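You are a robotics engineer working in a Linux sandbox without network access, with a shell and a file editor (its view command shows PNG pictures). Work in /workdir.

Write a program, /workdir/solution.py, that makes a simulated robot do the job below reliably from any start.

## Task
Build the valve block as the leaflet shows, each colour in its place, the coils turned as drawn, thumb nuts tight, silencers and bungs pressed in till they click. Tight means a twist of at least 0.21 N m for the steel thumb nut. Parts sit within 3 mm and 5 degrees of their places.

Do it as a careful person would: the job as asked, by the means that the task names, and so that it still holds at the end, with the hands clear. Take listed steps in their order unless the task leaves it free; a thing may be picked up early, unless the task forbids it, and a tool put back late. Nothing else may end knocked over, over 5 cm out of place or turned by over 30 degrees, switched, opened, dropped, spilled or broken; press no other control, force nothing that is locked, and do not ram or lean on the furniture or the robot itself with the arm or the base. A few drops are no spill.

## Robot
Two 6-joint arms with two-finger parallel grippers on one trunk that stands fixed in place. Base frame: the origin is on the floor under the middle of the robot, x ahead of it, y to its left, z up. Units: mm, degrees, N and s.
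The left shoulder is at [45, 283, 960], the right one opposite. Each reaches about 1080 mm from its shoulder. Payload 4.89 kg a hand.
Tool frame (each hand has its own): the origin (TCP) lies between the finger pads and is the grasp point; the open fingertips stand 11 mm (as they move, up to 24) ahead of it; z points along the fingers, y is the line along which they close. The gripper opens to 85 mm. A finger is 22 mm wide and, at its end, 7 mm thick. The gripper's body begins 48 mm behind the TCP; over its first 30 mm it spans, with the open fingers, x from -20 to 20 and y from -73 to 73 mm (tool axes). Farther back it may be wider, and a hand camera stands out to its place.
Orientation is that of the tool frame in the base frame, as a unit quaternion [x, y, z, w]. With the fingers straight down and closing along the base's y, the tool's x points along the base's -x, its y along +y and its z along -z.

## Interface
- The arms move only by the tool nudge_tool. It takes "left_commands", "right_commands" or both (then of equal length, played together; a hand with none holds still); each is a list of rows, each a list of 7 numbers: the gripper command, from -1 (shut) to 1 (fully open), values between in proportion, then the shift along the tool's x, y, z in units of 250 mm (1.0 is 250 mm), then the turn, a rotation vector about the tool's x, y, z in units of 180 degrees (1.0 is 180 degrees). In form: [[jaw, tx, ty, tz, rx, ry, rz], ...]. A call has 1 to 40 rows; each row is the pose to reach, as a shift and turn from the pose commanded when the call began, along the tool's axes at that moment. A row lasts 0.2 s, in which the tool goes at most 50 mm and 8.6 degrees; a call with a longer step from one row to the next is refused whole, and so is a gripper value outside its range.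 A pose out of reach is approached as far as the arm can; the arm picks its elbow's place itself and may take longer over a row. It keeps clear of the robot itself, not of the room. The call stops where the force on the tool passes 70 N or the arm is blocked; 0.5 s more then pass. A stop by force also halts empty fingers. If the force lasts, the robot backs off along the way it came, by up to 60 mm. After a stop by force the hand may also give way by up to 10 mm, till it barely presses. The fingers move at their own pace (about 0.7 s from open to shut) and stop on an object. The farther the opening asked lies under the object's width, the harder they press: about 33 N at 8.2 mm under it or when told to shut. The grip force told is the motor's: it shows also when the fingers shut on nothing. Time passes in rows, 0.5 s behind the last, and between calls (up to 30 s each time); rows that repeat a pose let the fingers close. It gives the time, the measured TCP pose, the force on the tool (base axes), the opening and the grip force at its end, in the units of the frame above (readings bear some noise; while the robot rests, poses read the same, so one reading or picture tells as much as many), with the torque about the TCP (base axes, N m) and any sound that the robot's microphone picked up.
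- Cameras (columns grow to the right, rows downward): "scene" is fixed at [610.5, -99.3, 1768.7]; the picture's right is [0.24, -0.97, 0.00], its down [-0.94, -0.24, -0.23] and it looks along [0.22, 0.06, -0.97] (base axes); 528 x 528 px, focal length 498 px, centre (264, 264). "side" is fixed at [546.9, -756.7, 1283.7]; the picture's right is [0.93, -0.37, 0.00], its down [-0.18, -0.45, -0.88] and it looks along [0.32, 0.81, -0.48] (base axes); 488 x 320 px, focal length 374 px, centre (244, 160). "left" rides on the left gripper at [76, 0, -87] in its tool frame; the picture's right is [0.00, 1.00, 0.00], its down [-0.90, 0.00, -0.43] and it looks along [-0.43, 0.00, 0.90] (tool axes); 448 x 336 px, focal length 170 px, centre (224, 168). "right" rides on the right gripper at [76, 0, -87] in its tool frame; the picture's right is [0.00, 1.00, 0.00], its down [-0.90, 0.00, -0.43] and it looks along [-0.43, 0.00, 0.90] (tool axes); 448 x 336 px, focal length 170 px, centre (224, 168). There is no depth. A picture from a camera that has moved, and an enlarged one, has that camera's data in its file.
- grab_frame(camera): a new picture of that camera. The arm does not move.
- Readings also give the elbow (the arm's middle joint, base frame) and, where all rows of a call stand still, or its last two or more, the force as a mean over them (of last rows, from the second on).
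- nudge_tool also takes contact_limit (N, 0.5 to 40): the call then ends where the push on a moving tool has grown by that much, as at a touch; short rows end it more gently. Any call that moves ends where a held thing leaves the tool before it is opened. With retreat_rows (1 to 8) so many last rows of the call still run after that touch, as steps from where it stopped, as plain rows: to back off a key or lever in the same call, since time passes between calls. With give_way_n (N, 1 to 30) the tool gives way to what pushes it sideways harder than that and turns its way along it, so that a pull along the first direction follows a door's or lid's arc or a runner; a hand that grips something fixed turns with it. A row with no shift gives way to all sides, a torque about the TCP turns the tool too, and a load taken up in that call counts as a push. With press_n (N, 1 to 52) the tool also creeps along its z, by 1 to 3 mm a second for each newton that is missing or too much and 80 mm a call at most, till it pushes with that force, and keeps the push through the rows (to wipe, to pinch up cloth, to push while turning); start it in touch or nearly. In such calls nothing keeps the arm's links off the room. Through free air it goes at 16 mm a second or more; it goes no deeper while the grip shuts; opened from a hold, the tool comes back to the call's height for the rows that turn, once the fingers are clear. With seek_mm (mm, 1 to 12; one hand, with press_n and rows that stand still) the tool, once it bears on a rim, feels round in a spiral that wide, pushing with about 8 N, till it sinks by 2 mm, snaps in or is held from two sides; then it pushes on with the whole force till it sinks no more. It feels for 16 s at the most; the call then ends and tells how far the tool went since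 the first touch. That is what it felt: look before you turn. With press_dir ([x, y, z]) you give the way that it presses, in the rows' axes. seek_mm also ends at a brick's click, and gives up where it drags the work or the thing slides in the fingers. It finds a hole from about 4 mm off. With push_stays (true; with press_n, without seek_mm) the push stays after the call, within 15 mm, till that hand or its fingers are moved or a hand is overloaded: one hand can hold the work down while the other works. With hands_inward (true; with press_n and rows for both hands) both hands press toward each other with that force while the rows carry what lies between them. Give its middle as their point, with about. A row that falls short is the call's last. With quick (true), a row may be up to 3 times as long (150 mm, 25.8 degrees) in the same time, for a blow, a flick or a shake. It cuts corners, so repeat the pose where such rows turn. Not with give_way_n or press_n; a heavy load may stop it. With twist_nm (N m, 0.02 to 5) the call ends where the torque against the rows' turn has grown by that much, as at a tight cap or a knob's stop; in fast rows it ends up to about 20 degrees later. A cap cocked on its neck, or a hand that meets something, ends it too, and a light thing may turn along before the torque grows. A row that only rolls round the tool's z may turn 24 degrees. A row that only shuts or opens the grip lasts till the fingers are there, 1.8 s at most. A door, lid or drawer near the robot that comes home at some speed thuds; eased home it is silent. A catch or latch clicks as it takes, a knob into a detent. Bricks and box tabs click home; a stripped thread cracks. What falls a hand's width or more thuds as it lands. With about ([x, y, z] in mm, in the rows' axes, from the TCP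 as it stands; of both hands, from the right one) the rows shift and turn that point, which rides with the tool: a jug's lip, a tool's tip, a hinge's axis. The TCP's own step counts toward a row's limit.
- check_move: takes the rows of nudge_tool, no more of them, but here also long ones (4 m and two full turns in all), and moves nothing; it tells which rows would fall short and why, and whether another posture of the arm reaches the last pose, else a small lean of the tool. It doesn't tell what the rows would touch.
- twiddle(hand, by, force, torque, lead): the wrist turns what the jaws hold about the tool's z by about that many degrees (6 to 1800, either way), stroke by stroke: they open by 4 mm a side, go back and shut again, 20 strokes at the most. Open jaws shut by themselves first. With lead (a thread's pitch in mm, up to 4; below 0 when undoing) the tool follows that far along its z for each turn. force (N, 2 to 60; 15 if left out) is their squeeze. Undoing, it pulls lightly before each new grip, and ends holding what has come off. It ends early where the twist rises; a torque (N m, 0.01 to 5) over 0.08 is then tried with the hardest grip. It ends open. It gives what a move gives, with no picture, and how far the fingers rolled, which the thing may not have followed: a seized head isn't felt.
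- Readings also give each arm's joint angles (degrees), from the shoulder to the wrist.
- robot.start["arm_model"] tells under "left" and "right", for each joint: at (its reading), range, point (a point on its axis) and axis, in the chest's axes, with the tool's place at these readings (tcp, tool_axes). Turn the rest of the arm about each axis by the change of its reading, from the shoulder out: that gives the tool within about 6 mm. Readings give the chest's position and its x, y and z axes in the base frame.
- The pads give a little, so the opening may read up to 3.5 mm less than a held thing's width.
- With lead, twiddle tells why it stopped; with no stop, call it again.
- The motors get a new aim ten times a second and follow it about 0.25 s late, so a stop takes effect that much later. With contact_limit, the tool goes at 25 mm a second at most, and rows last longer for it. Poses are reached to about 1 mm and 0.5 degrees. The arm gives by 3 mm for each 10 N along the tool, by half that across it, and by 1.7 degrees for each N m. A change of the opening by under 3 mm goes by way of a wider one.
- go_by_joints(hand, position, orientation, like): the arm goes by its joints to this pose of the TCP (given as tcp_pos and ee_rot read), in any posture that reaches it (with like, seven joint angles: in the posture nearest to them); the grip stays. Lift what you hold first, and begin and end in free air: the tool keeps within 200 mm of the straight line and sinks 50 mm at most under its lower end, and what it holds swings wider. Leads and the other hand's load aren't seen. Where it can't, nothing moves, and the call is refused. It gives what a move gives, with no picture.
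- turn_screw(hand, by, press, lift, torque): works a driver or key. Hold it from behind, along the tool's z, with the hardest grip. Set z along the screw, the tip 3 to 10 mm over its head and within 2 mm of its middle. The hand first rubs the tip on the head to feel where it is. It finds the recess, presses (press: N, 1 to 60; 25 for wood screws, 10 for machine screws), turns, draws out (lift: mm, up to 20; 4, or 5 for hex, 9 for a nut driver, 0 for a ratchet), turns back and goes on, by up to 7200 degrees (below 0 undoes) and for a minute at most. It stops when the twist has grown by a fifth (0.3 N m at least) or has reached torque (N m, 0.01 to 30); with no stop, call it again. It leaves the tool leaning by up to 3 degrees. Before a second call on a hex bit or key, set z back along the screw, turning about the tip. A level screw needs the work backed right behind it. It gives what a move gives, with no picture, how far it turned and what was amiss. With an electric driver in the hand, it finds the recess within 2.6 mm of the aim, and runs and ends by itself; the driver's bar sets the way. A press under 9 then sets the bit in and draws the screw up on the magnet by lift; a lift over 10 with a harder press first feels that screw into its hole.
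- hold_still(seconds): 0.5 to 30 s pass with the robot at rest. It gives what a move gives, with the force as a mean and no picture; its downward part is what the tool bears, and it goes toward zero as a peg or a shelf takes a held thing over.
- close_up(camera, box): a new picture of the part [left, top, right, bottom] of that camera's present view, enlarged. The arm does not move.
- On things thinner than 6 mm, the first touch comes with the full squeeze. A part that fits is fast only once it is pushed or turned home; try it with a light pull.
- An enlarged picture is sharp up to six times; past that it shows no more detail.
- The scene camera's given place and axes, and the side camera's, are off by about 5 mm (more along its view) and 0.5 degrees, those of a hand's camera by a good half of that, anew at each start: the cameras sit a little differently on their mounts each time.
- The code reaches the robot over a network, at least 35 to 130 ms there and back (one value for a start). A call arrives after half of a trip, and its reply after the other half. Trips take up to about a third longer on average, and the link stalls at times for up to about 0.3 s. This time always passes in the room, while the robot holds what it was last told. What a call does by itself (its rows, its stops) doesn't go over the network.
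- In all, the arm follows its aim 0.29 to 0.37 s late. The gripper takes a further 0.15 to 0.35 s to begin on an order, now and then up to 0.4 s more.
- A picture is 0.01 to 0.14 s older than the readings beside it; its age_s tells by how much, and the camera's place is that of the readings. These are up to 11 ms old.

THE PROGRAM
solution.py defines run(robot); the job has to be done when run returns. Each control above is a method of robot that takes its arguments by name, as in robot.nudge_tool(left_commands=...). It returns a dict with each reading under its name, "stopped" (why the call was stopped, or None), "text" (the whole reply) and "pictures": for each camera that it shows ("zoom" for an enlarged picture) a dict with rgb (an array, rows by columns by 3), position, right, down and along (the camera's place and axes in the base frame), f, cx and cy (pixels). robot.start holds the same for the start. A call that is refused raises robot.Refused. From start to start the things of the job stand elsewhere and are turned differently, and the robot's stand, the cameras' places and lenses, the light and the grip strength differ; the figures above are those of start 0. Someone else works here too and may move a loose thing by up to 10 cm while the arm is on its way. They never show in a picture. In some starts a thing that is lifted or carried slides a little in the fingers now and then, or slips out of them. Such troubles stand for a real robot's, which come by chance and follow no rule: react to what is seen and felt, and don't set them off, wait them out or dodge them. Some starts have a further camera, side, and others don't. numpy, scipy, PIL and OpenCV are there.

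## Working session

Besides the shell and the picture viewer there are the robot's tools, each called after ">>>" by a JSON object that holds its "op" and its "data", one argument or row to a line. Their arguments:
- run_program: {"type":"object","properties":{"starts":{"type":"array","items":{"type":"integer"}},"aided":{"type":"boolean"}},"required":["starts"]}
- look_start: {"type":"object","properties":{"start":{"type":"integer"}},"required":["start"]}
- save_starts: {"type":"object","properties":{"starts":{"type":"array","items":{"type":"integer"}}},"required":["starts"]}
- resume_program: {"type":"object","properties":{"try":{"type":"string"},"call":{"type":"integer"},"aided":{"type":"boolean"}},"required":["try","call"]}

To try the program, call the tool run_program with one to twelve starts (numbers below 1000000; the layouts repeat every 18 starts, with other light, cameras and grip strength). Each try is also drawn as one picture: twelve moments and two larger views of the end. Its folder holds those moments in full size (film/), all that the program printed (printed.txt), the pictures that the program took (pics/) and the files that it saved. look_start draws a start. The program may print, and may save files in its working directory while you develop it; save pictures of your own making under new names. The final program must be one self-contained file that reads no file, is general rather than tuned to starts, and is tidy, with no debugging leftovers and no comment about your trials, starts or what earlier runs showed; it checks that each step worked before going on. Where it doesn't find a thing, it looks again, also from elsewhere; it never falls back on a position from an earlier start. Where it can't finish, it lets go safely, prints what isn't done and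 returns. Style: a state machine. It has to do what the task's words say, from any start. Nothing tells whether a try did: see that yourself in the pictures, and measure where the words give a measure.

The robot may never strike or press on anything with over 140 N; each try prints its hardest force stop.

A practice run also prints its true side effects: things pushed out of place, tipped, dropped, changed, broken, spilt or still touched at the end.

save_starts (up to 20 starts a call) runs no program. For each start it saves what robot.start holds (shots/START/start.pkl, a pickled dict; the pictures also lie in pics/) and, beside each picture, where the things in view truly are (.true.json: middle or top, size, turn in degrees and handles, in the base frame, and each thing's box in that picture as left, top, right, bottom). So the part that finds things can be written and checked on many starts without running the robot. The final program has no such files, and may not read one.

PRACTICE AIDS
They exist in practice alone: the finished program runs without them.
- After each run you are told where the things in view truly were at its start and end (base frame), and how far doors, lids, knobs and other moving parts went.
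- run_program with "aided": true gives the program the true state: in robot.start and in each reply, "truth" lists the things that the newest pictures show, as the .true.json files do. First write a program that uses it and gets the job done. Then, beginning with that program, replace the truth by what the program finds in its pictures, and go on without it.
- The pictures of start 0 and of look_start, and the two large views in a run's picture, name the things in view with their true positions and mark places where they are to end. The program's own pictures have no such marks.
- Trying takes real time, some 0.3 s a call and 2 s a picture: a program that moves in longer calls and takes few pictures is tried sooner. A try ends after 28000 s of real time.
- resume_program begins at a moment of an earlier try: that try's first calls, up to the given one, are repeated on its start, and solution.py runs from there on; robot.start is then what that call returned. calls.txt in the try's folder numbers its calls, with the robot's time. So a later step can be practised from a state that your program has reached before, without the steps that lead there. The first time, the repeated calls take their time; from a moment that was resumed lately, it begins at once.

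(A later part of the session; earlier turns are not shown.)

```bash
cd /workdir; grep -h twidd runs/01*/log.txt | grep -o "stopped.*" | sort | uniq -c | sort -rn | head; for r in runs/01[0-7]*; do a=$(grep twidd $r/log.txt | sed -E "s/.*twidd (.).*rolled: (-?[0-9]+).*strokes: ([0-9]+)'(, 'st)?.*/\1\2\/\3\4/" | tr '\n' ' '); [ -n "$a" ] && echo $(basename $r) $a; done; sed -n '534,540p' runs/017_start89/calls.txt | cut -c1-200; ls runs/017_start89
```

```text
     24 stopped: the twist at the wrist rose to the torque asked for']
      1 stopped: it turns too hard, or the strokes slip, at about 0.28 N m']
011_start0 l1000/7 l900/6 l285/4, 'st r1080/7 r900/6 r224/4, 'st
011_start12 r990/7 r900/6 r301/4, 'st r1000/7 r900/6 r260/4, 'st
011_start4 l970/6 l900/6 l304/4, 'st
012_start30 r1010/7 r900/6 r281/4, 'st r960/6 r900/6 r306/4, 'st
012_start32 r1020/7 r900/6 r251/4, 'st r1000/7 r900/6 r261/4, 'st
012_start38 l980/6 l900/6 l303/4, 'st r950/6 r900/6 r303/4, 'st
012_start39 l980/6 l900/6 l303/4, 'st r1100/7 r900/6 r181/4, 'st
012_start41 l1000/7 l900/6 l277/4, 'st r960/6 r900/6 r303/4, 'st
012_start43 l1020/7 l900/6 l252/4, 'st l1070/7 l900/6 l200/4, 'st
012_start47 l970/6 l900/6 l305/4, 'st
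012_start53 r1030/7 r900/6 r257/4, 'st r1010/7 r900/6 r252/4, 'st
016_start87 r970/6 r900/6 r420/5, 'st r1090/7 r900/6 r754/7, 'st
017_start85 l1020/7 l900/6 l254/4, 'st
017_start88 l1050/7 l900/6 l225/4, 'st
017_start89 r1040/7 r900/6 r846/8 r603/7 r650/8 r480/7 r-841/6 r-242/5, 'st r-990/6 r-720/5
534 1087.7 s twiddle
535 1088.8 s nudge_tool
536 1151.4 s twiddle
537 1152.5 s nudge_tool
538 1232.6 s twiddle
539 1233.8 s nudge_tool
540 1301.0 s twiddle
calls.txt
film
film.png
log.txt
pics
pics.pkl
printed.txt
solution.py
states.pkl
```

```bash
cd /workdir; wc -l src/*; cat src/g_job.py
```

```text
   196 src/a_geometry.py
   186 src/b_models.py
   606 src/c_vision.py
   224 src/d_robot.py
   229 src/e_cell.py
   304 src/f_plan.py
   508 src/g_job.py
   134 src/z_debug.py
  2387 total
# ----------------------------------------------------------------------------
# The job, as a state machine
# ----------------------------------------------------------------------------

TOUCH_N = 4.5
SEATED_MM = 2.2
TIGHTENING_NM = 1.5 * TIGHT_NM
SETBACKS_PER_PART = 7


class State(Enum):
    FIND_BLOCK = auto()
    CALIBRATE = auto()
    MAP_BENCH = auto()
    SURVEY = auto()
    SEARCH = auto()
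    FOLLOW_TRACE = auto()
    CHOOSE = auto()
    READ_LABEL = auto()
    APPROACH = auto()
    GRASP = auto()
    CARRY = auto()
    PUT_DOWN = auto()
    INSERT = auto()
    PRESS_HOME = auto()
    TIGHTEN = auto()
    BACK_OFF = auto()
    CHECK_SEAT = auto()
    INSPECT = auto()
    RECOVER = auto()
    WITHDRAW = auto()
    DONE = auto()


class Hunt:
    """How far the search for a missing part has got."""

    def __init__(self, places):
        self.places, self.looks_left = places, 25
        self.traces, self.noted = [], []

    def note(self, traces):
        for trace in traces:
            if len(self.traces) < 3 and len(self.noted) < 10 and all(apart(trace, other) > 15 for other in self.noted):
                self.traces.append(trace)
                self.noted.append(trace)


class Job:
    """Each state is the method of the same name, which returns the next state or raises a Setback."""

    def __init__(self, robot):
        self.robot = robot
        self.arms = [Arm(robot, 'left'), Arm(robot, 'right')]
        self.cameras = [Camera(robot, name) for name in ('scene', 'side') if name in robot.start['pictures']]
        self.cell = self.hunt = None
        self.transfer = Transfer()
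        self.held = None          # the pose of the part in the hand, in the tool frame
        self.setbacks = self.approaches = self.misses = 0

    def run(self):
        state = State.FIND_BLOCK
        while state is not State.DONE:
            state = self.advance(state)
        undone = BUILD_ORDER[len(self.cell.fitted) if self.cell else 0:]
        print('Not fitted: ' + ', '.join(kind.name for kind, _ in undone) if undone else 'The valve block is built.')

    def advance(self, state):
        try:
            return getattr(self, state.name.lower())()
        except Exception as setback:
            print(f'{state.name}: {setback}')
            self.setbacks += 1
            if state is State.WITHDRAW:
                return State.DONE
            return State.RECOVER if self.setbacks < SETBACKS_PER_PART else State.WITHDRAW

    # -- What the states share ------------------------------------------------

    @property
    def arm(self):
        return self.transfer.arm

    @property
    def part(self):
        return self.transfer.part

    @property
    def complete(self):
        return len(self.cell.fitted) == len(BUILD_ORDER)

    @property
    def due(self):
        """The kind of part that comes next, and its seat."""
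        kind, seat = BUILD_ORDER[len(self.cell.fitted)]
        return kind, self.cell.block @ seat

    @property
    def goal(self):
        """Where the part is to go, as the arm that holds it has measured the block."""
        return self.arm.block @ inverse(self.cell.block) @ self.transfer.goal

    @property
    def height(self):
        """Of the held part over its goal."""
        return (self.arm.pose @ self.held)[2, 3] - self.goal[2, 3]

    @property
    def pads(self):
        """A level frame between the pads that hold the part, with y along the line in which they close."""
        tool = self.arm.pose
        place = tool @ inverse(self.transfer.tool) @ self.transfer.grasp.frame
        return shift(*place[:3, 3]) @ turn(z=yaw_of(tool @ turn(z=90)) - 90)

    def body(self, arm):
        """Points on all that rides with the tool, with room for a load to swing."""
        points = [hand_skin(round(min(arm.width, FULL_OPENING)))]
        if arm is self.arm and self.held is not None:
            points += [apply(turn(y=swing) @ self.held, self.part.kind.corners) for swing in (-7, 7)]
        return np.vstack(points)

    def travel(self, arm, goal):
        """Takes the tool to a safe height over this pose."""
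        planner, body = Planner(self.cell, self.arms), self.body(arm)
        way = planner.route(arm, *(arm.within_reach(planner.raised(end, body)) for end in (arm.aim, goal)), body)
        if arm is self.arm and self.held is not None:
            way = planner.lowered(arm, way, body)
        rise = way[0][2, 3] - arm.aim[2, 3]
        if rise > 1:
            arm.lift(rise)
        arm.follow(steps_between(arm.aim, way[1], ROW_MM) + way[2:])
        arm.settle(way[-1])

    def park(self, but=None):
        for arm in self.arms:
            if arm is not but and not arm.at_home:
                self.travel(arm, arm.home)

    def look_from(self, arm, tool, point, span):
        self.park(but=arm)
        self.travel(arm, tool)
        return arm.camera.close_up(point, span)

    def look_at(self, point, span, but=None, facing=(0, 0, 0)):
        """A hand camera's picture of this point from a side where nothing hides it; None if there is none."""
        planner, options = Planner(self.cell, self.arms), []
        round_it = level_grid(point, 14, 14).reshape(-1, 3)
        for arm in self.arms:
            for cost, tool in planner.views(arm, point, 280):
                eye = (tool @ HandCamera.MOUNT)[:3, 3]
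                cost += 8 * np.mean(cover(self.cell.things(but), eye, round_it - eye) < 1) - 10 * unit(eye - point) @ facing
                options.append((cost + arm.at_home + angle_between(arm.aim, tool) / 90, arm, tool))
        if not options:
            return None
        _, arm, tool = min(options, key=lambda option: option[0])
        return self.look_from(arm, tool, point, span)

    def let_go(self):
        self.arm.grip(max(self.arm.width, self.transfer.grasp.width) + FINGER_PLAY)
        self.part.pose, self.part.measured, self.part.perched, self.held = self.goal, False, False, None
        self.cell.loose.append(self.part)

    def check_grip(self):
        if self.arm.width < self.part.kind.least_width:
            raise Setback(f'the {self.part.kind.name} is not in the fingers')

    def picture_of_load(self):
        kind = self.part.kind
        return self.arm.camera.close_up(apply(self.arm.pose @ self.held, kind.centre), 1.6 * kind.radius + 30)

    def measure_held(self):
        """Looks how the part sits in the fingers now; tells whether it was made out."""
        self.check_grip()
        pose = locate_in_hand(self.picture_of_load(), self.part.kind, self.arm.pose @ self.held, self.pads)
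        if pose is not None:
            self.held = inverse(self.arm.pose) @ pose
        return pose is not None

    def hover(self, gap):
        """Brings the held part to this height straight over its goal."""
        tool = shift(z=gap) @ self.goal @ inverse(self.held)
        if angle_between(self.arm.aim, tool) > 4:
            planner = Planner(self.cell, self.arms)
            if self.arm.strain(tool) == np.inf or planner.clearance(self.arm, tool, hand_skin(round(self.arm.width))) < 2:
                raise Setback(f'the {self.part.kind.name} has turned too far in the fingers')
            self.travel(self.arm, tool)
        self.arm.land(self.arm.within_reach(tool))

    # -- Looking round --------------------------------------------------------

    def find_block(self):
        for arm in self.arms:
            arm.follow(steps_between(arm.aim, arm.home, ROW_MM) + [arm.home] * 2)
        for camera in self.cameras + [arm.camera for arm in self.arms]:
            block = locate_block(camera, np.array([700, 0, BENCH_HEIGHT]), 800)
            if block is not None:
                self.cell = Cell(block)
                self.cell.leaflet = find_leaflet(camera.overview(), block)
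                return State.CALIBRATE
        raise Setback('the block is not in view')

    def calibrate(self):
        """Each hand looks at the block from several sides, to learn its place and how the camera sits."""
        centre = apply(self.cell.block, BLOCK[0].centre)
        for arm in self.arms:
            points = [centre + self.cell.block[:3, 0] * along for along in (-70, 70, 70, -70)]
            chosen = Planner(self.cell, self.arms).varied_views(arm, points, 240 + 20 * self.setbacks)
            arm.opening = FULL_OPENING
            pictures = [self.look_from(arm, tool, centre, 310) for tool in chosen]
            arm.camera.correction, arm.block = fit_hand_camera(pictures, self.cell.block)
            arm.camera.tint = np.median([colour_cast(picture.rgb) for picture in pictures], axis=0)
            self.cell.block = arm.block
        return State.MAP_BENCH

    def map_bench(self):
        self.park()
        cell = self.cell
        for camera in self.cameras:
            camera.align_to(cell.block)
        camera = self.cameras[0]
        picture = camera.overview()
        cell.leaflet = find_leaflet(picture, cell.block)
        cell.rack = locate_rack(camera, picture, cell.block, cell.things())
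        cell.find_bar(picture, cell.block[:3, 3], 600)
        cell.map_bench(picture)
        return State.SURVEY

    def survey(self):
        """Looks for the parts with the fixed cameras."""
        self.park()
        cell, reach = self.cell, 180
        for camera in self.cameras:
            for point in cell.lookouts(reach):
                if any(map(cell.lacks, KINDS)):
                    cell.observe(camera.close_up(point, 2 * reach + 70), point, reach)
        return State.CHOOSE if self.complete or not cell.lacks(self.due[0]) else State.SEARCH

    def search(self):
        """Takes one more look for the part that is due with a hand's camera, where it has not been sought yet."""
        cell, kind, reach = self.cell, self.due[0], 140
        if not cell.lacks(kind):
            return State.CHOOSE
        hunt = self.hunt = self.hunt or Hunt(cell.hiding_places())
        if hunt.traces:
            return State.FOLLOW_TRACE
        if not (len(hunt.places) and hunt.looks_left):
            if cell.at_hand(kind):
                return State.CHOOSE
            self.hunt, self.setbacks = None, self.setbacks + 3
            raise Setback(f'no {kind.name} is to be seen')
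        places, hunt.looks_left = hunt.places, hunt.looks_left - 1
        picture = self.look_at(places[0], 2.2 * reach)
        away = np.linalg.norm(places - places[0], axis=1)
        searched = away < 40
        if picture:
            cell.observe(picture, places[0], reach)
            hunt.note(cell.traces(picture, places[0], reach, kind))
            round_them = (places[:, None] + level_grid(np.zeros(3), 5, 5).reshape(-1, 3)).reshape(-1, 3)
            in_view = picture.holds(picture.project(round_them), 30) & (picture.cover(cell.things(), round_them - picture.eye) > 1)
            searched |= (away < reach - 15) & in_view.reshape(len(places), -1).all(axis=1)
        hunt.places = places[~searched]
        return State.SEARCH

    def follow_trace(self):
        """Looks from two sides at a patch of the missing part's colour."""
        trace, kind = self.hunt.traces.pop(0), self.due[0]
        point, span = trace[:3, 3], 2 * kind.radius + 70
        first = self.look_at(point, span, facing=(0, 0, 0.3))
        if first:
            second = self.look_at(point, span, facing=unit(point - first.eye) / 2)
            self.cell.observe(second, point, 30)
            if self.cell.lacks(kind):
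                self.cell.find_perched([first, second], trace, kind)
        return State.SEARCH

    # -- Fetching a part ------------------------------------------------------

    def choose(self):
        if self.complete:
            return State.INSPECT
        kind, seat = self.due
        if not self.cell.at_hand(kind):
            return State.SURVEY
        self.transfer = choose_transfer(self.cell, self.arms, kind, seat)
        return State.APPROACH

    def approach(self):
        """Goes over the part, looks where it is now, and plans again for that."""
        self.approaches += 1
        if self.approaches > 4 * SETBACKS_PER_PART:
            raise Setback(f'the hand does not get at the {self.part.kind.name}')
        arm, part, cell = self.arm, self.part, self.cell
        tool = self.transfer.source @ self.transfer.tool
        if not is_above(arm.aim, tool):
            self.park(but=arm)
            self.travel(arm, tool)
        arm.opening = self.transfer.grasp.width + FINGER_PLAY
        lowest = apply(tool, self.transfer.grasp.skin)[:, 2].min() - cell.level
        arm.land(arm.within_reach(shift(z=max(50, 80 - lowest)) @ tool))
        span, first_look = 2 * part.kind.radius + 110, not part.measured
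        picture = arm.camera.close_up(part.centre, span)
        if first_look and not picture.shows(part.kind.shape[0], part.pose, cell.things(but=part)):
            picture = self.look_at(part.centre, span, but=part) or picture
        part.measured = True
        cell.observe(picture, part.centre, 90)
        if not part.seen and cell.lacks(part.kind):
            cell.observe(arm.camera.close_up(part.centre, 380), part.centre, 150)
        if not part.seen:
            return State.SURVEY if cell.lacks(part.kind) and not part.perched else State.SEARCH
        if first_look and part.tumbled and not part.perched and part.kind is COIL and part.pose[2, 1] < 0.5:
            return State.READ_LABEL
        planned = self.transfer.source
        source = min(alike(part.kind, part.pose), key=lambda pose: angle_between(pose, planned))
        if not first_look and apart(source, planned) < 4 and angle_between(source, planned) < 9:
            self.transfer.source = source
            return State.GRASP
        transfer = Planner(cell, self.arms, part).next_transfer(self.transfer.seat)
        if not transfer.arm:
            return State.CHOOSE
        self.transfer = transfer
        return State.GRASP if is_above(transfer.arm.aim, transfer.source @ transfer.tool) else State.APPROACH

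    def read_label(self):
        """Only its label tells a coil's top from its bottom."""
        part = self.part
        picture = self.look_at(part.centre, 80, but=part, facing=-part.pose[:3, 1])
        if picture:
            self.cell.observe(picture, part.centre, 15)
            evidence = label_evidence(picture, part.pose)
            part.tumbled = abs(evidence) < 0.1
            if evidence <= -0.1 or part.tumbled and tilt_of(part.pose) > 135:
                part.pose = part.pose @ COIL_TURNED_OVER
        return State.CHOOSE

    def grasp(self):
        arm, part, transfer = self.arm, self.part, self.transfer
        tool = transfer.source @ transfer.tool
        arm.opening = transfer.grasp.width + FINGER_PLAY
        arm.land(arm.within_reach(shift(z=arm.aim[2, 3] - tool[2, 3] - 5) @ tool))
        to_touch = 1.5 * (apply(tool, transfer.grasp.skin)[:, 2].min() < self.cell.level + 1.2)
        if arm.feel(shift(z=-to_touch) @ tool, TOUCH_N) > 2 + to_touch:
            raise Setback(f'the hand touched something on its way down to the {part.kind.name}')
        arm.grip(0)
        self.check_grip()
        if transfer.grasp.exact and not -4.5 < arm.width - transfer.grasp.width < 3:
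            raise Setback(f'what the fingers hold is {arm.width:.0f} mm wide, not {transfer.grasp.width}')
        self.held = inverse(shift(z=arm.pose[2, 3] - tool[2, 3]) @ tool) @ transfer.source
        picture = self.picture_of_load()
        pose = locate_gripped(picture, part.kind, arm.pose @ self.held, self.cell.things(but=part))
        if pose is None and part.tumbled:
            pose = locate_in_hand(picture, part.kind, arm.pose @ self.held, self.pads)
        if pose is not None and tilt_of(inverse(pose) @ transfer.source) > 90:
            part.pose, self.held = pose, None
            arm.grip(transfer.grasp.width + FINGER_PLAY)
            arm.lift(50)
            return State.CHOOSE
        if pose is not None:
            self.held = inverse(arm.pose) @ pose
        elif self.setbacks < 2 and not part.perched:
            self.held = None
            raise Setback(f'the {part.kind.name} is not seen between the fingers')
        if not transfer.seats:
            transfer.goal = transfer.goal @ transfer.tool @ self.held
        self.cell.loose.remove(part)
        self.misses, self.hunt = 0, None
        return State.CARRY

    def carry(self):
        self.travel(self.arm, self.goal @ inverse(self.held))
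        self.measure_held()
        self.arm.heard_click = False
        return State.INSERT if self.transfer.seats else State.PUT_DOWN

    def put_down(self):
        arm = self.arm
        self.hover(25)
        arm.feel(shift(z=-30) @ arm.aim, TOUCH_N)
        if self.part.kind.clicks and tilt_of(self.goal) < 45 and self.height > 4:
            arm.press(8, seek_mm=5)
        self.check_grip()
        self.let_go()
        arm.lift(50)
        return State.CHOOSE

    # -- Fitting it -----------------------------------------------------------

    def insert(self):
        """Lines the part up by the hand's camera and lowers it onto its mate; after a miss it feels for the way in."""
        arm, kind = self.arm, self.part.kind
        for _ in range(3):
            self.hover(kind.entry + 6)
            self.measure_held()
            if misfit(kind, arm.pose @ self.held, self.goal) < 1:
                break
        arm.feel(shift(z=-self.height - 2) @ arm.aim, TOUCH_N)
        if self.misses and self.height > 2:
            arm.press(8, seek_mm=2 + self.misses)
        elif self.height > kind.entry - 3:
            arm.press(4)
        self.check_grip()
        if self.height > kind.entry - 3:
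            return State.BACK_OFF
        return State.TIGHTEN if kind is NUT else State.PRESS_HOME

    def press_home(self):
        arm, kind = self.arm, self.part.kind
        for force in (kind.push, 1.5 * kind.push):
            arm.press(force)
            if self.height > SEATED_MM:
                self.measure_held()
            if arm.heard_click if kind.clicks else self.height < SEATED_MM:
                break
        else:
            if not (kind.clicks and self.height < SEATED_MM and arm.holds_fast()):
                return State.BACK_OFF
        self.let_go()
        return State.CHECK_SEAT

    def tighten(self):
        arm = self.arm
        arm.press(NUT.push)
        top, turned, tight = arm.pose[2, 3], 0.0, False
        for _ in range(6):
            degrees, tight = arm.screw(1800, TIGHTENING_NM)
            turned += degrees / 360
            height = top - THREAD_PITCH * min(turned, THREAD_TURNS - 1)
            arm.follow([shift(*self.goal[:2, 3], height) @ turn(z=yaw_of(arm.pose @ FINGERS_DOWN)) @ FINGERS_DOWN] * 2)
            if tight:
                break
        if tight and turned > THREAD_TURNS - 1.5:
            self.let_go()
            return State.CHECK_SEAT
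        for _ in range(4):
            if arm.opening:
                arm.unscrew()
        arm.grip(0)
        self.transfer.goal = self.transfer.goal @ turn(z=yaw_of(inverse(self.goal) @ arm.pose @ self.held))
        return State.BACK_OFF

    def back_off(self):
        self.misses += 1
        self.arm.lift(max(8, self.part.kind.entry + 8 - self.height))
        self.measure_held()
        if self.misses > 3:
            raise Setback(f'the {self.part.kind.name} does not go home')
        return State.INSERT

    def check_seat(self):
        arm, part, cell = self.arm, self.part, self.cell
        arm.lift(45)
        arm.follow([arm.aim])
        offset, share = cell.offset_of(part, arm.camera.close_up(part.centre, 2 * part.kind.radius + 30))
        if share < 0.4 or offset > 3:
            offset, share = cell.offset_of(part, self.look_at(part.centre, 2 * part.kind.radius + 80, but=part))
        if share < 0.4 or offset > 3:
            raise Setback(f'the {part.kind.name} is not seen in its seat')
        cell.loose.remove(part)
        cell.fitted.append(part)
        self.transfer = Transfer()
        self.setbacks = self.approaches = 0
        print(f'Fitted: {part.kind.name}')
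        return State.CHOOSE

    def inspect(self):
        """With the hands clear, looks whether all is still in its place."""
        self.park()
        picture = self.cameras[0].close_up(apply(self.cell.block, BLOCK[0].centre), 300)
        for part in self.cell.fitted:
            offset, share = self.cell.offset_of(part, picture)
            if share > 0.6 and offset > 4:
                print(f'A {part.kind.name} looks {offset:.0f} mm out of its place.')
        return State.DONE

    # -- When it went wrong, and at the end -----------------------------------

    def recover(self):
        if self.cell is None or self.cell.surface is None:
            return State.FIND_BLOCK
        arm, part = self.arm, self.part
        if self.held is not None:
            arm.wait()
            if arm.width >= part.kind.least_width:
                self.transfer.goal, self.transfer.seats = self.transfer.source, False
                return State.CARRY
            part.pose, part.tumbled, part.perched = lying(part.kind, UPRIGHT, 0, arm.pose[:3, 3], self.cell.level), True, False
            part.measured = False
            self.cell.loose.append(part)
            self.held = None
        if part in self.cell.loose:
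            part.seen = False
            arm.grip(max(arm.width, self.transfer.grasp.width + FINGER_PLAY))
        return State.SURVEY

    def withdraw(self):
        if self.held is not None and self.recover() is State.CARRY:
            with suppress(Setback, self.robot.Refused):
                self.carry()
                self.put_down()
        if self.held is not None:
            self.arm.feel(shift(z=-TRAVEL_HEIGHT) @ self.arm.aim, TOUCH_N)
            self.let_go()
        if self.cell:
            self.park()
        return State.DONE


def run(robot):
    Job(robot).run()
```

```bash
cd /workdir; cat src/d_robot.py; cat src/z_debug.py; cat tools/sub.py tools/lg.sh tools/build.py; cat exp/full.py exp/late.py exp/skip.py exp/dropper.py
```

```text
# ----------------------------------------------------------------------------
# The robot
# ----------------------------------------------------------------------------


class Camera:
    def __init__(self, robot, name):
        self.robot, self.name = robot, name
        self.frame = robot.grab_frame(camera=name)['pictures'][name]
        self.tint = colour_cast(np.asarray(self.frame['rgb']))
        self.correction = np.eye(4)

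    def stated(self):
        return stated_pose(self.frame)

    def screens(self):
        return []

    def overview(self):
        data = self.robot.grab_frame(camera=self.name)['pictures'][self.name]
        self.tint = colour_cast(np.asarray(data['rgb']))
        return Picture(data, self.correction, self.tint, self.screens())

    def align_to(self, block):
        """Corrects the camera's pose so that it sees the block where it is."""
        picture = self.close_up(apply(block, BLOCK[0].centre), 340)
        guesses = [block @ shift(x, y) for x in (0, -12, 12) for y in (0, -12, 12)]
        seen, share = best_fit(picture, BLOCK, guesses, (10, 10, 10, 0, 0, 1), (10, 7, 4, 2, 1.5))
        if share > 0.5:
            self.correction = inverse(picture.stated) @ block @ inverse(seen) @ picture.pose

    def close_up(self, point, span):
        """A picture that is `span` mm high at this point."""
        size = np.array(np.shape(self.frame['rgb'])[1::-1])
        local = apply(inverse(self.stated() @ self.correction), point)
        scale = self.frame['f'] / max(local[2], 20)
        extent = size * np.clip(span * scale / size[1], 1 / 6, 1)
        corner = np.clip(local[:2] * scale + (size - extent) / 2, 0, size - extent)
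        reply = self.robot.close_up(camera=self.name, box=np.r_[corner, np.minimum(corner + extent, size)].tolist())
        return Picture(reply['pictures']['zoom'], self.correction, self.tint, self.screens())


class HandCamera(Camera):
    MOUNT = shift(76, 0, -87) @ turn(y=-25.5) @ turn(z=90)

    def __init__(self, arm):
        super().__init__(arm.robot, arm.name)
        self.arm = arm

    def stated(self):
        return self.arm.pose @ self.MOUNT

    def screens(self):
        return [(gripper_shape(self.arm.width), self.arm.pose)]


FINGERS_DOWN = turn(y=180)
UPPER_ARM, FOREARM, WRIST_ASIDE, WRIST_AHEAD, HAND_LENGTH = 425.0, 392.0, 134.0, 100.0, 242.0
FULL_STRETCH, LINK_RADIUS = 815.0, 46.0
ROW_MM, ROW_DEGREES = 45.0, 8.0


def steps_between(start, goal, step):
    """Poses on the straight way to the goal, at most `step` mm and one row's turn apart."""
    change = inverse(start) @ goal
    six = np.r_[change[:3, 3], rotation_vector(change)]
    count = int(max(np.linalg.norm(six[:3]) / step, np.linalg.norm(six[3:]) / ROW_DEGREES)) + 1
    return [start @ twist(six * number / count) for number in range(1, count + 1)]


class Arm:
    """One arm with its gripper and camera. `aim` is the pose that it was last told to take."""

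    def __init__(self, robot, name):
        self.robot, self.name = robot, name
        self.side = 1 if name == 'left' else -1
        self.shoulder = np.array([60.0, 420.0 * self.side, 960.0])
        self.home = shift(330, 330 * self.side, 1060) @ FINGERS_DOWN
        self.reading = robot.hold_still(seconds=0.5)
        self.aim = self.pose
        self.opening = min(self.width, FULL_OPENING)
        self.camera = HandCamera(self)
        self.block = None
        self.heard_click = False

    @property
    def pose(self):
        pose = shift(*self.reading[self.name + '_tcp_pos'])
        pose[:3, :3] = Rotation.from_quat(self.reading[self.name + '_ee_rot']).as_matrix()
        return pose

    @property
    def width(self):
        return float(self.reading[self.name + '_grip_width'])

    @property
    def at_home(self):
        return np.linalg.norm(self.pose[:3, 3] - self.home[:3, 3]) < 10

    def posture(self, pose):
        """Heading, the forearm's end (out and up from the shoulder), and the wrist's pitch, lean and roll."""
        wrist = apply(pose, (0, 0, -HAND_LENGTH)) - self.shoulder
        out = np.sqrt(max(wrist[0] ** 2 + wrist[1] ** 2 - WRIST_ASIDE ** 2, 1.0))
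        heading = np.degrees(np.arctan2(wrist[1], wrist[0]) + self.side * np.arctan2(WRIST_ASIDE, out))
        pitch, lean, roll = Rotation.from_matrix((turn(z=-heading) @ pose @ FINGERS_DOWN)[:3, :3]).as_euler('YXZ', degrees=True)
        end = np.array([out, 0, wrist[2]]) - apply(turn(y=pitch), (WRIST_AHEAD, 0, 0))
        return np.array([heading, end[0], end[2], pitch, lean, roll])

    def pose_at(self, posture):
        heading, out, up, pitch, lean, roll = posture
        return (shift(*self.shoulder) @ turn(z=heading) @ shift(out, -self.side * WRIST_ASIDE, up) @ turn(y=pitch)
                @ shift(x=WRIST_AHEAD) @ turn(x=lean) @ shift(z=-HAND_LENGTH) @ turn(z=roll) @ FINGERS_DOWN)

    def within_reach(self, pose):
        """The pose, drawn in towards the shoulder if it lies beyond the arm's length."""
        posture = self.posture(pose)
        posture[1] = min(posture[1], np.sqrt(FULL_STRETCH ** 2 - posture[2] ** 2) - 0.01)
        return self.pose_at(posture)

    def strain(self, pose):
        """How awkward the pose is for this arm; inf if it is out of reach."""
        _, out, up, pitch, lean, roll = self.posture(pose)
        stretch = np.hypot(out, up)
        if not (stretch < FULL_STRETCH and out > 120 and -75 < pitch < 40 and abs(lean) < 55 and abs(roll) < 165):
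            return np.inf
        return float(np.maximum(0, [(stretch - 785) / 15, (220 - out) / 60, (abs(roll) - 110) / 40, pitch / 40]).sum())

    def links(self, pose):
        """Centres of balls that enclose the wrist and the forearm."""
        heading, out, up = self.posture(pose)[:3]
        stretch = np.hypot(out, up)
        bend = np.arccos(np.clip((stretch ** 2 + UPPER_ARM ** 2 - FOREARM ** 2) / (2 * stretch * UPPER_ARM), -1, 1))
        elbow = apply(turn(y=-np.degrees(np.arctan2(up, out) + bend)), (UPPER_ARM, 0, 0))
        elbow, end, outer, inner = apply(shift(*self.shoulder) @ turn(z=heading),
                                         [elbow] + [(out, self.side * aside, up) for aside in (-7, 15, -WRIST_ASIDE - 15)])
        flange, wrist = apply(pose, [(0, 0, -175), (0, 0, -HAND_LENGTH)])
        return np.vstack([np.linspace(*ends) for ends in ((elbow, end, 12), (outer, inner, 7), (inner, wrist, 4), (wrist, flange, 4))])

    def _rows(self, poses, **options):
        changes = [inverse(self.aim) @ pose for pose in poses]
        rows = [np.r_[2 * self.opening / FULL_OPENING - 1, change[:3, 3] / 250, rotation_vector(change) / 180].tolist()
                for change in changes]
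        self.reading = self.robot.nudge_tool(**{self.name + '_commands': rows}, **options)
        self.aim = poses[-1]
        sounds = [line for line in self.reading['text'].splitlines() if line.startswith('heard')]
        self.heard_click |= any('snap' in sound or 'click' in sound for sound in sounds)

    def _lose_aim(self, height_only=False):
        self.aim = shift(z=self.pose[2, 3] - self.aim[2, 3]) @ self.aim if height_only else self.pose

    def follow(self, poses):
        """Goes through these poses in free air."""
        for first in range(0, len(poses), 20):
            self._rows(poses[first:first + 20])
            if self.reading['stopped'] or np.linalg.norm(self.pose[:3, 3] - self.aim[:3, 3]) > 25:
                self._lose_aim()
                raise Setback(f"the {self.name} arm stopped short: {self.reading['stopped'] or 'out of reach'}")

    def land(self, goal):
        """Goes to the goal and ends with short downward rows, which the arm follows most exactly."""
        near, last = shift(z=5) @ goal, [shift(z=2.5) @ goal, goal]
        self.follow(steps_between(self.aim, near, 25) + last)
        if np.linalg.norm(self.pose[:3, 3] - goal[:3, 3]) > 1.6 or angle_between(self.pose, goal) > 0.8:
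            self.settle(self.within_reach(near))
            self.follow(last)

    def lift(self, height, gently=15.0):
        """Rises straight up, slowly at first."""
        clear = shift(z=min(height, gently)) @ self.aim
        way = steps_between(self.aim, clear, 5) + steps_between(clear, shift(z=height) @ self.aim, 35)
        self.follow([self.within_reach(pose) for pose in way])

    def feel(self, goal, limit):
        """Sinks towards a goal below till it touches; tells by how much it stayed short."""
        slow = shift(z=min((self.aim[2, 3] - goal[2, 3]) / 2, 30)) @ goal
        self._rows(steps_between(self.aim, slow, 6) + steps_between(slow, goal, 2.6), contact_limit=limit)
        if self.reading['stopped']:
            self._lose_aim(height_only=True)
        return self.pose[2, 3] - goal[2, 3]

    def press(self, force, **options):
        """Presses straight down, then eases off."""
        down = (-self.aim[2, :3]).tolist()
        self._rows([self.aim] * 6, press_n=force, press_dir=down, **options)
        if force > 4:
            self._rows([self.aim] * 5, press_n=1.5, press_dir=down)
        self._lose_aim(height_only=True)

    def holds_fast(self):
        """Tries what is held with a light pull."""
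        self._rows(steps_between(self.aim, shift(z=8) @ self.aim, 1), contact_limit=8)
        fast = bool(self.reading['stopped'])
        if fast:
            self.press(3)
        return fast

    def wait(self):
        self.reading = self.robot.hold_still(seconds=1)

    def grip(self, opening):
        self.opening = min(opening, FULL_OPENING)
        self._rows([self.aim])

    def settle(self, goal):
        """A short move in free air that sets the commanded pose outright, as rows only shift it."""
        self.reading = self.robot.go_by_joints(
            hand=self.name, position=goal[:3, 3].tolist(), orientation=Rotation.from_matrix(goal[:3, :3]).as_quat().tolist(),
            like=self.reading[self.name + '_joint angles'])
        self.aim = goal

    def screw(self, degrees, torque):
        """Runs the held nut down; tells how far it turned and whether the torque was reached."""
        self.reading = self.robot.twiddle(hand=self.name, by=degrees, torque=torque, lead=THREAD_PITCH)
        self.opening = self.width
        self._lose_aim()
        return self.reading['fingers rolled'], 'rose to the torque' in (self.reading['stopped'] or '')

    def unscrew(self):
        """Takes a nut off again, and keeps hold of it."""
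        self.reading = self.robot.twiddle(hand=self.name, by=-1800, force=40, lead=-THREAD_PITCH)
        self.opening = self.width if self.width > 32 else 0
        self._lose_aim()




# ======================= development only =======================
import pickle, time, traceback, sys, io, base64, zlib
np.set_printoptions(suppress=True, linewidth=200, precision=1)
_D = dict(n=0, calls=0, t=0, t0=time.time(), job=None, pics=[], truth=None)
_SHAPES = {'BLOCK': BLOCK, 'RACK': RACK, 'CRADLE': CRADLE, 'LEAFLET': LEAFLET, **{'s' + k.name: k.shape for k in KINDS}, **{'k' + k.name: k for k in KINDS}}


class _P(pickle.Pickler):
    def persistent_id(self, o):
        if isinstance(o, _Spy): return 'robot'
        if isinstance(o, type) and o.__module__ == __name__: return 'c' + o.__name__
        for n, v in _SHAPES.items():
            if o is v: return n


def _plain(o):
    """object graph -> plain data"""
    memo = {}
    def f(o):
        if isinstance(o, _Spy): return ('@robot',)
        for n, v in _SHAPES.items():
            if o is v: return ('@shape', n)
        if isinstance(o, list): return [f(x) for x in o]
        if isinstance(o, tuple): return ('@tuple', [f(x) for x in o])
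        if isinstance(o, (Job, Arm, Camera, Cell, Part, Transfer, Grasp, Solid, Hunt)):
            if id(o) in memo: return ('@ref', memo[id(o)])
            memo[id(o)] = n = len(memo)
            d = {k: v for k, v in vars(o).items() if k not in ('skin',)}
            if 'frame' in d and isinstance(d['frame'], dict): d['frame'] = dict(d['frame'], rgb=np.zeros_like(d['frame']['rgb']))
            if d.get('room') is not None: d['room'] = d['room'].clip(0, 255).astype(np.uint8)
            return ('@obj', n, type(o).__name__, {k: f(v) for k, v in d.items()})
        return o
    return zlib.compress(pickle.dumps(f(o)))


def _restore(blob, robot):
    memo = {}
    def f(o):
        if isinstance(o, list): return [f(x) for x in o]
        if isinstance(o, tuple):
            if o[0] == '@robot': return robot
            if o[0] == '@shape': return _SHAPES[o[1]]
            if o[0] == '@tuple': return tuple(f(x) for x in o[1])
            if o[0] == '@ref': return memo[o[1]]
            c = globals()[o[2]]; x = memo[o[1]] = c.__new__(c)
            x.__dict__.update({k: f(v) for k, v in o[3].items()}); return x
        return o
    return f(pickle.loads(zlib.decompress(blob)))


def _log(*a):
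    with open('log.txt', 'a') as f: print(*a, file=f)


def _six(p): return np.r_[p[:3, 3], rotation_vector(p)]


class _Spy:
    def __init__(s, r): s.r = r; s.start = r.start; s.Refused = r.Refused
    def __getattr__(s, name):
        def call(**k):
            try: r = getattr(s.r, name)(**k)
            finally: _D['calls'] += 1
            _D['t'] = r.get('t', _D['t'])
            if name in ('close_up', 'grab_frame'):
                p = dict(next(iter(r['pictures'].values()))); n = _D['calls']; j = _D['job']
                arm = j and next((a for a in j.arms if a.name == k['camera']), None)
                p.update(cam=k['camera'], truth=r.get('truth'), n=n, state=_D.get('state'), job=_plain(j) if j else None)
                with open('pics.pkl', 'ab') as f: pickle.dump(p, f)
                _log('   #%d pic %s' % (n, k['camera']))
                if r.get('truth') and j and j.transfer.part and arm:
                    nm = j.part.kind.name.split()
                    ts = [t for t in r['truth'] if nm[0] in t['name'] and nm[-1] in t['name']]
                    if ts:
                        t = min(ts, key=lambda t: np.linalg.norm(t['centre'] - arm.pose[:3, 3])); _log('      truth', t['centre'], t['yaw'], t['tilt'], t['foot_top_z'])
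            else:
                h = k.get('hand') or ('left' if 'left_commands' in k else 'right')
                extra = [l[:150] for l in r['text'].split('\n') if not l.startswith(('left_', 'right_', 'chest', 't:', 'left joints', 'right joints'))]
                opts = {a: b for a, b in k.items() if a in ('contact_limit', 'press_n', 'seek_mm', 'by', 'torque')}
                _log('   #%d %s %s %s t%.0f' % (_D['calls'], name[:5], h[0], len(k.get(h + '_commands', '')), r['t']), r[h + '_tcp_pos'], 'F', r[h + '_force'], 'w', r[h + '_grip_width'], opts or '', extra or '')
            return r
        return call


def _wrap(name, show):
    f = globals()[name]
    def g(*a, **k):
        r = f(*a, **k)
        try: show(r, *a, **k)
        except Exception: _log(traceback.format_exc())
        return r
    globals()[name] = g


_wrap('identify_lying', lambda r, *a: r.score > 0.9 and _log('      see', r.kind.name, r.centre, '%.1f tilt %.0f  %.2f %.2f' % (yaw_of(r.pose), tilt_of(r.pose), r.colours, r.edges), r.sure))
_wrap('identify_perched', lambda r, *a: _log('      perched', r.kind.name, r.centre, '%.1f tilt %.0f  %.2f %.2f' % (yaw_of(r.pose), tilt_of(r.pose), r.colours, r.edges), r.sure))
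_wrap('fit_hand_camera', lambda r, p, b: _log('      cam', _six(r[0]).round(2).tolist(), 'block', _six(r[1]).round(2).tolist()))
_wrap('locate_in_hand', lambda r, p, k, e, pads: _log('      held NONE') if r is None else _log('      held', _six(inverse(pads) @ r @ inverse(e) @ pads), 'share %.2f' % EdgeMatch(p, k.shape, r, .8).share(r), 'off goal', _six(inverse(_D['job'].goal) @ r)))
_wrap('locate_gripped', lambda r, p, k, e, o: _log('      gripped NONE') if r is None else _log('      gripped', _six(inverse(e) @ r), 'share %.2f' % EdgeMatch(p, k.shape, r, .9, o).share(r)))
_wrap('label_evidence', lambda r, *a: _log('      label %.2f' % r))
_wrap('refine', lambda r, p, sh, pose, *a, **k: _D.get('state') in ('CHECK_SEAT', 'INSPECT') and _log('      seat' if _D['state'] != 'INSPECT' else '      final', _six(inverse(pose) @ r[0]), '%.2f' % r[1]))
_print = print


def print(*a, **k):
    if 'file' in k: return _print(*a, **k)
    _log('>>>', *a)
    if sys.exc_info()[0] not in (None, Setback): _print(traceback.format_exc()[-300:])
    if not str(a[0]).startswith('Fitted'): _print('[#%d]' % _D['calls'], *(str(x)[:160] for x in a))


def run(robot):
    spy = _Spy(robot)
    try:
        if _RESUME:
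            job = _restore(base64.b64decode(_RESUME[1]), spy); state = State[_RESUME[0]]; _D['calls'] = _RESUME[2]
        else:
            job = Job(spy); state = State.FIND_BLOCK
        _D['job'] = job
        while state is not State.DONE:
            t = job.transfer; _D['state'] = state.name
            _log('== %s #%d t%.0f real %.0f' % (state.name, _D['calls'], _D['t'], time.time() - _D['t0']),
                 *(['%s %s w%d tilt %.0f/%.0f cost %.1f' % (t.part.kind.name, t.arm.name, t.grasp.width, 180 - tilt_of(t.source @ t.tool), 180 - tilt_of(t.goal @ t.tool), t.cost), t.source[:3, 3], t.goal[:3, 3], t.tool[:3, 3]] if t.arm and state.name in ('APPROACH', 'GRASP') else []))
            with open('states.pkl', 'ab') as f: pickle.dump((state.name, _D['calls'], _plain(job)), f)
            state = _hook(job, state) or job.advance(state)
        print('fitted', len(job.cell.fitted), 't', _D['t'], 'real', round(time.time() - _D['t0']))
    except Exception:
        _print(traceback.format_exc())


_RESUME = None
def _hook(job, state): return None
A,B,C,D,E_,F,G=['/workdir/src/'+n+'.py' for n in 'a_geometry b_models c_vision d_robot e_cell f_plan g_job'.split()]; Z='/workdir/src/z_debug.py'
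def sub(f,a,b):
    s=open(f).read(); assert s.count(a)==1,(f,a,s.count(a)); open(f,'w').write(s.replace(a,b))
def between(f,a,b,new):
    s=open(f).read(); assert s.count(a)==1,(f,a,s.count(a)); i=s.index(a); j=s.index(b,i+len(a)); open(f,'w').write(s[:i]+new+s[j:])
#!/bin/bash
# lg.sh run from to
grep -v -E '^(Traceback|  File|    try: show|  *~~~|TypeError: <lambda|$)' /workdir/runs/$1/log.txt | awk -v a=$2 -v b=$3 '{ if (match($0,/#[0-9]+/)) n=substr($0,RSTART+1,RLENGTH-1)+0; if (n>=a && n<=b) print }' | grep -v go_by | sed -e 's/the force on the tool changed by as much as was asked.*/TOUCH/' -e "s/{'contact_limit': 4.5}/CL/" -e 's/  */ /g' -e 's/, /,/g' | cut -c1-${4:-190}
"""build.py final | dev [hookfile] | resume RUN CALL [hookfile]"""
import sys,glob,pickle,base64
s=''.join(open(f).read() for f in sorted(glob.glob('/workdir/src/[a-g]_*.py')))
a=sys.argv[1:]
if a[0]!='final': s+=open('/workdir/src/z_debug.py').read()
if a[0]=='resume':
    f=open(glob.glob(f'/workdir/runs/{a[1]}*/states.pkl')[0],'rb'); hit=None
    try:
        while 1:
            r=pickle.load(f)
            if r[1]==int(a[2]) and not hit: hit=r
    except EOFError: pass
    print(hit[:2]); s+='_RESUME = (%r, %r, %d)\n'%(hit[0],base64.b64encode(hit[2]),hit[1]); a=a[2:]
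if a[1:]: s+=open(a[1]).read()
open('/workdir/solution.py','w').write(s); compile(s,'s','exec'); print(len(s.splitlines()),'lines')
def _hook(job, state):
    if job.setbacks >= 4: return State.DONE
_drops = {}
def _drop(job, rng, tilt=0, span=(0.0, 1.0)):
    arm = job.arm; planner, body = Planner(job.cell, job.arms), job.body(arm)
    try:
        way = planner.route(arm, *(arm.within_reach(planner.raised(end, body)) for end in (arm.aim, job.goal @ inverse(job.held))), body)
        way = planner.lowered(arm, way, body)
        arm.lift(max(2, way[0][2, 3] - arm.aim[2, 3]))
        way = steps_between(arm.aim, way[1], ROW_MM) + way[2:]
        arm.follow(way[:1 + int(rng.uniform(*span) * len(way))])
        for _ in range(20 * bool(tilt)):
            t = planner.raised(arm.aim @ turn(rng.uniform(-tilt, tilt) / 2, rng.uniform(-tilt, tilt)), body)
            if arm.strain(t) < 3 and planner.clearance(arm, t, body) > 18:
                arm.follow(steps_between(arm.aim, t, 40)); break
        arm.grip(arm.width + 25); arm.wait(); arm.grip(0)
    except Setback as e: print('real', e)
    nm = job.part.kind.name.split()
    r = job.robot.grab_frame(camera='scene')
    ts = [t for t in r['truth'] if nm[0] in t['name'] and nm[-1] in t['name'] and all(np.linalg.norm(t['centre'][:2] - p.centre[:2]) > 14 for p in job.cell.loose + job.cell.fitted if p.kind is job.part.kind)]
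    print('DROP', nm[-1], *['%s t%d' % (apply(inverse(job.cell.block), t['centre']).round(), t['tilt']) for t in ts], 'from', apply(inverse(job.cell.block), arm.pose[:3, 3]).round())
    return State.RECOVER
def _skip(job):
    kind, seat = job.due
    if kind is BAR or job.held is not None or 'valve' in kind.name: return State.DONE
    print('SKIP', kind.name); job.cell.fitted.append(Part(kind, seat)); job.setbacks = job.approaches = 0
    job.cell.loose = [p for p in job.cell.loose if p.seen]; job.transfer = Transfer()
    return State.CHOOSE
BUILD_ORDER[:] = [BUILD_ORDER[i] for i in (8, 11, 13, 12, 14, 9, 10)] + BUILD_ORDER[:8]
def _hook(job, state):
    if time.time() - _D['t0'] > 3000 or job.cell and len(job.cell.fitted) >= 7: return State.DONE
    if job.setbacks >= 4: return _skip(job)
    if state is State.CARRY and job.transfer.seats:
        n = len(job.cell.fitted); c = _drops[n] = _drops.get(n, 0) + 1
        rng = np.random.default_rng(int(_D['t'] * 10))
        if c <= (3 if n == 0 else 1): return _drop(job, rng, 0, (0, 0.6) if n == 0 else (0, 0.12) if n < 4 else (0.7, 1))
def _skip(job):
    kind, seat = job.due
    if kind is BAR or job.held is not None or 'valve' in kind.name: return State.DONE
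    print('SKIP', kind.name); job.cell.fitted.append(Part(kind, seat)); job.setbacks = job.approaches = 0
    job.cell.loose = [p for p in job.cell.loose if p.seen]; job.transfer = Transfer()
    return State.CHOOSE
_drops = {}
def _drop(job, rng, tilt=0, span=(0.0, 1.0)):
    arm = job.arm; planner, body = Planner(job.cell, job.arms), job.body(arm)
    try:
        way = planner.route(arm, *(arm.within_reach(planner.raised(end, body)) for end in (arm.aim, job.goal @ inverse(job.held))), body)
        way = planner.lowered(arm, way, body)
        arm.lift(max(2, way[0][2, 3] - arm.aim[2, 3]))
        way = steps_between(arm.aim, way[1], ROW_MM) + way[2:]
        arm.follow(way[:1 + int(rng.uniform(*span) * len(way))])
        for _ in range(20 * bool(tilt)):
            t = planner.raised(arm.aim @ turn(rng.uniform(-tilt, tilt) / 2, rng.uniform(-tilt, tilt)), body)
            if arm.strain(t) < 3 and planner.clearance(arm, t, body) > 18:
                arm.follow(steps_between(arm.aim, t, 40)); break
        arm.grip(arm.width + 25); arm.wait(); arm.grip(0)
    except Setback as e: print('real', e)
    nm = job.part.kind.name.split()
    r = job.robot.grab_frame(camera='scene')
    ts = [t for t in r['truth'] if nm[0] in t['name'] and nm[-1] in t['name'] and all(np.linalg.norm(t['centre'][:2] - p.centre[:2]) > 14 for p in job.cell.loose + job.cell.fitted if p.kind is job.part.kind)]
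    print('DROP', nm[-1], *['%s t%d' % (apply(inverse(job.cell.block), t['centre']).round(), t['tilt']) for t in ts], 'from', apply(inverse(job.cell.block), arm.pose[:3, 3]).round())
    return State.RECOVER
```

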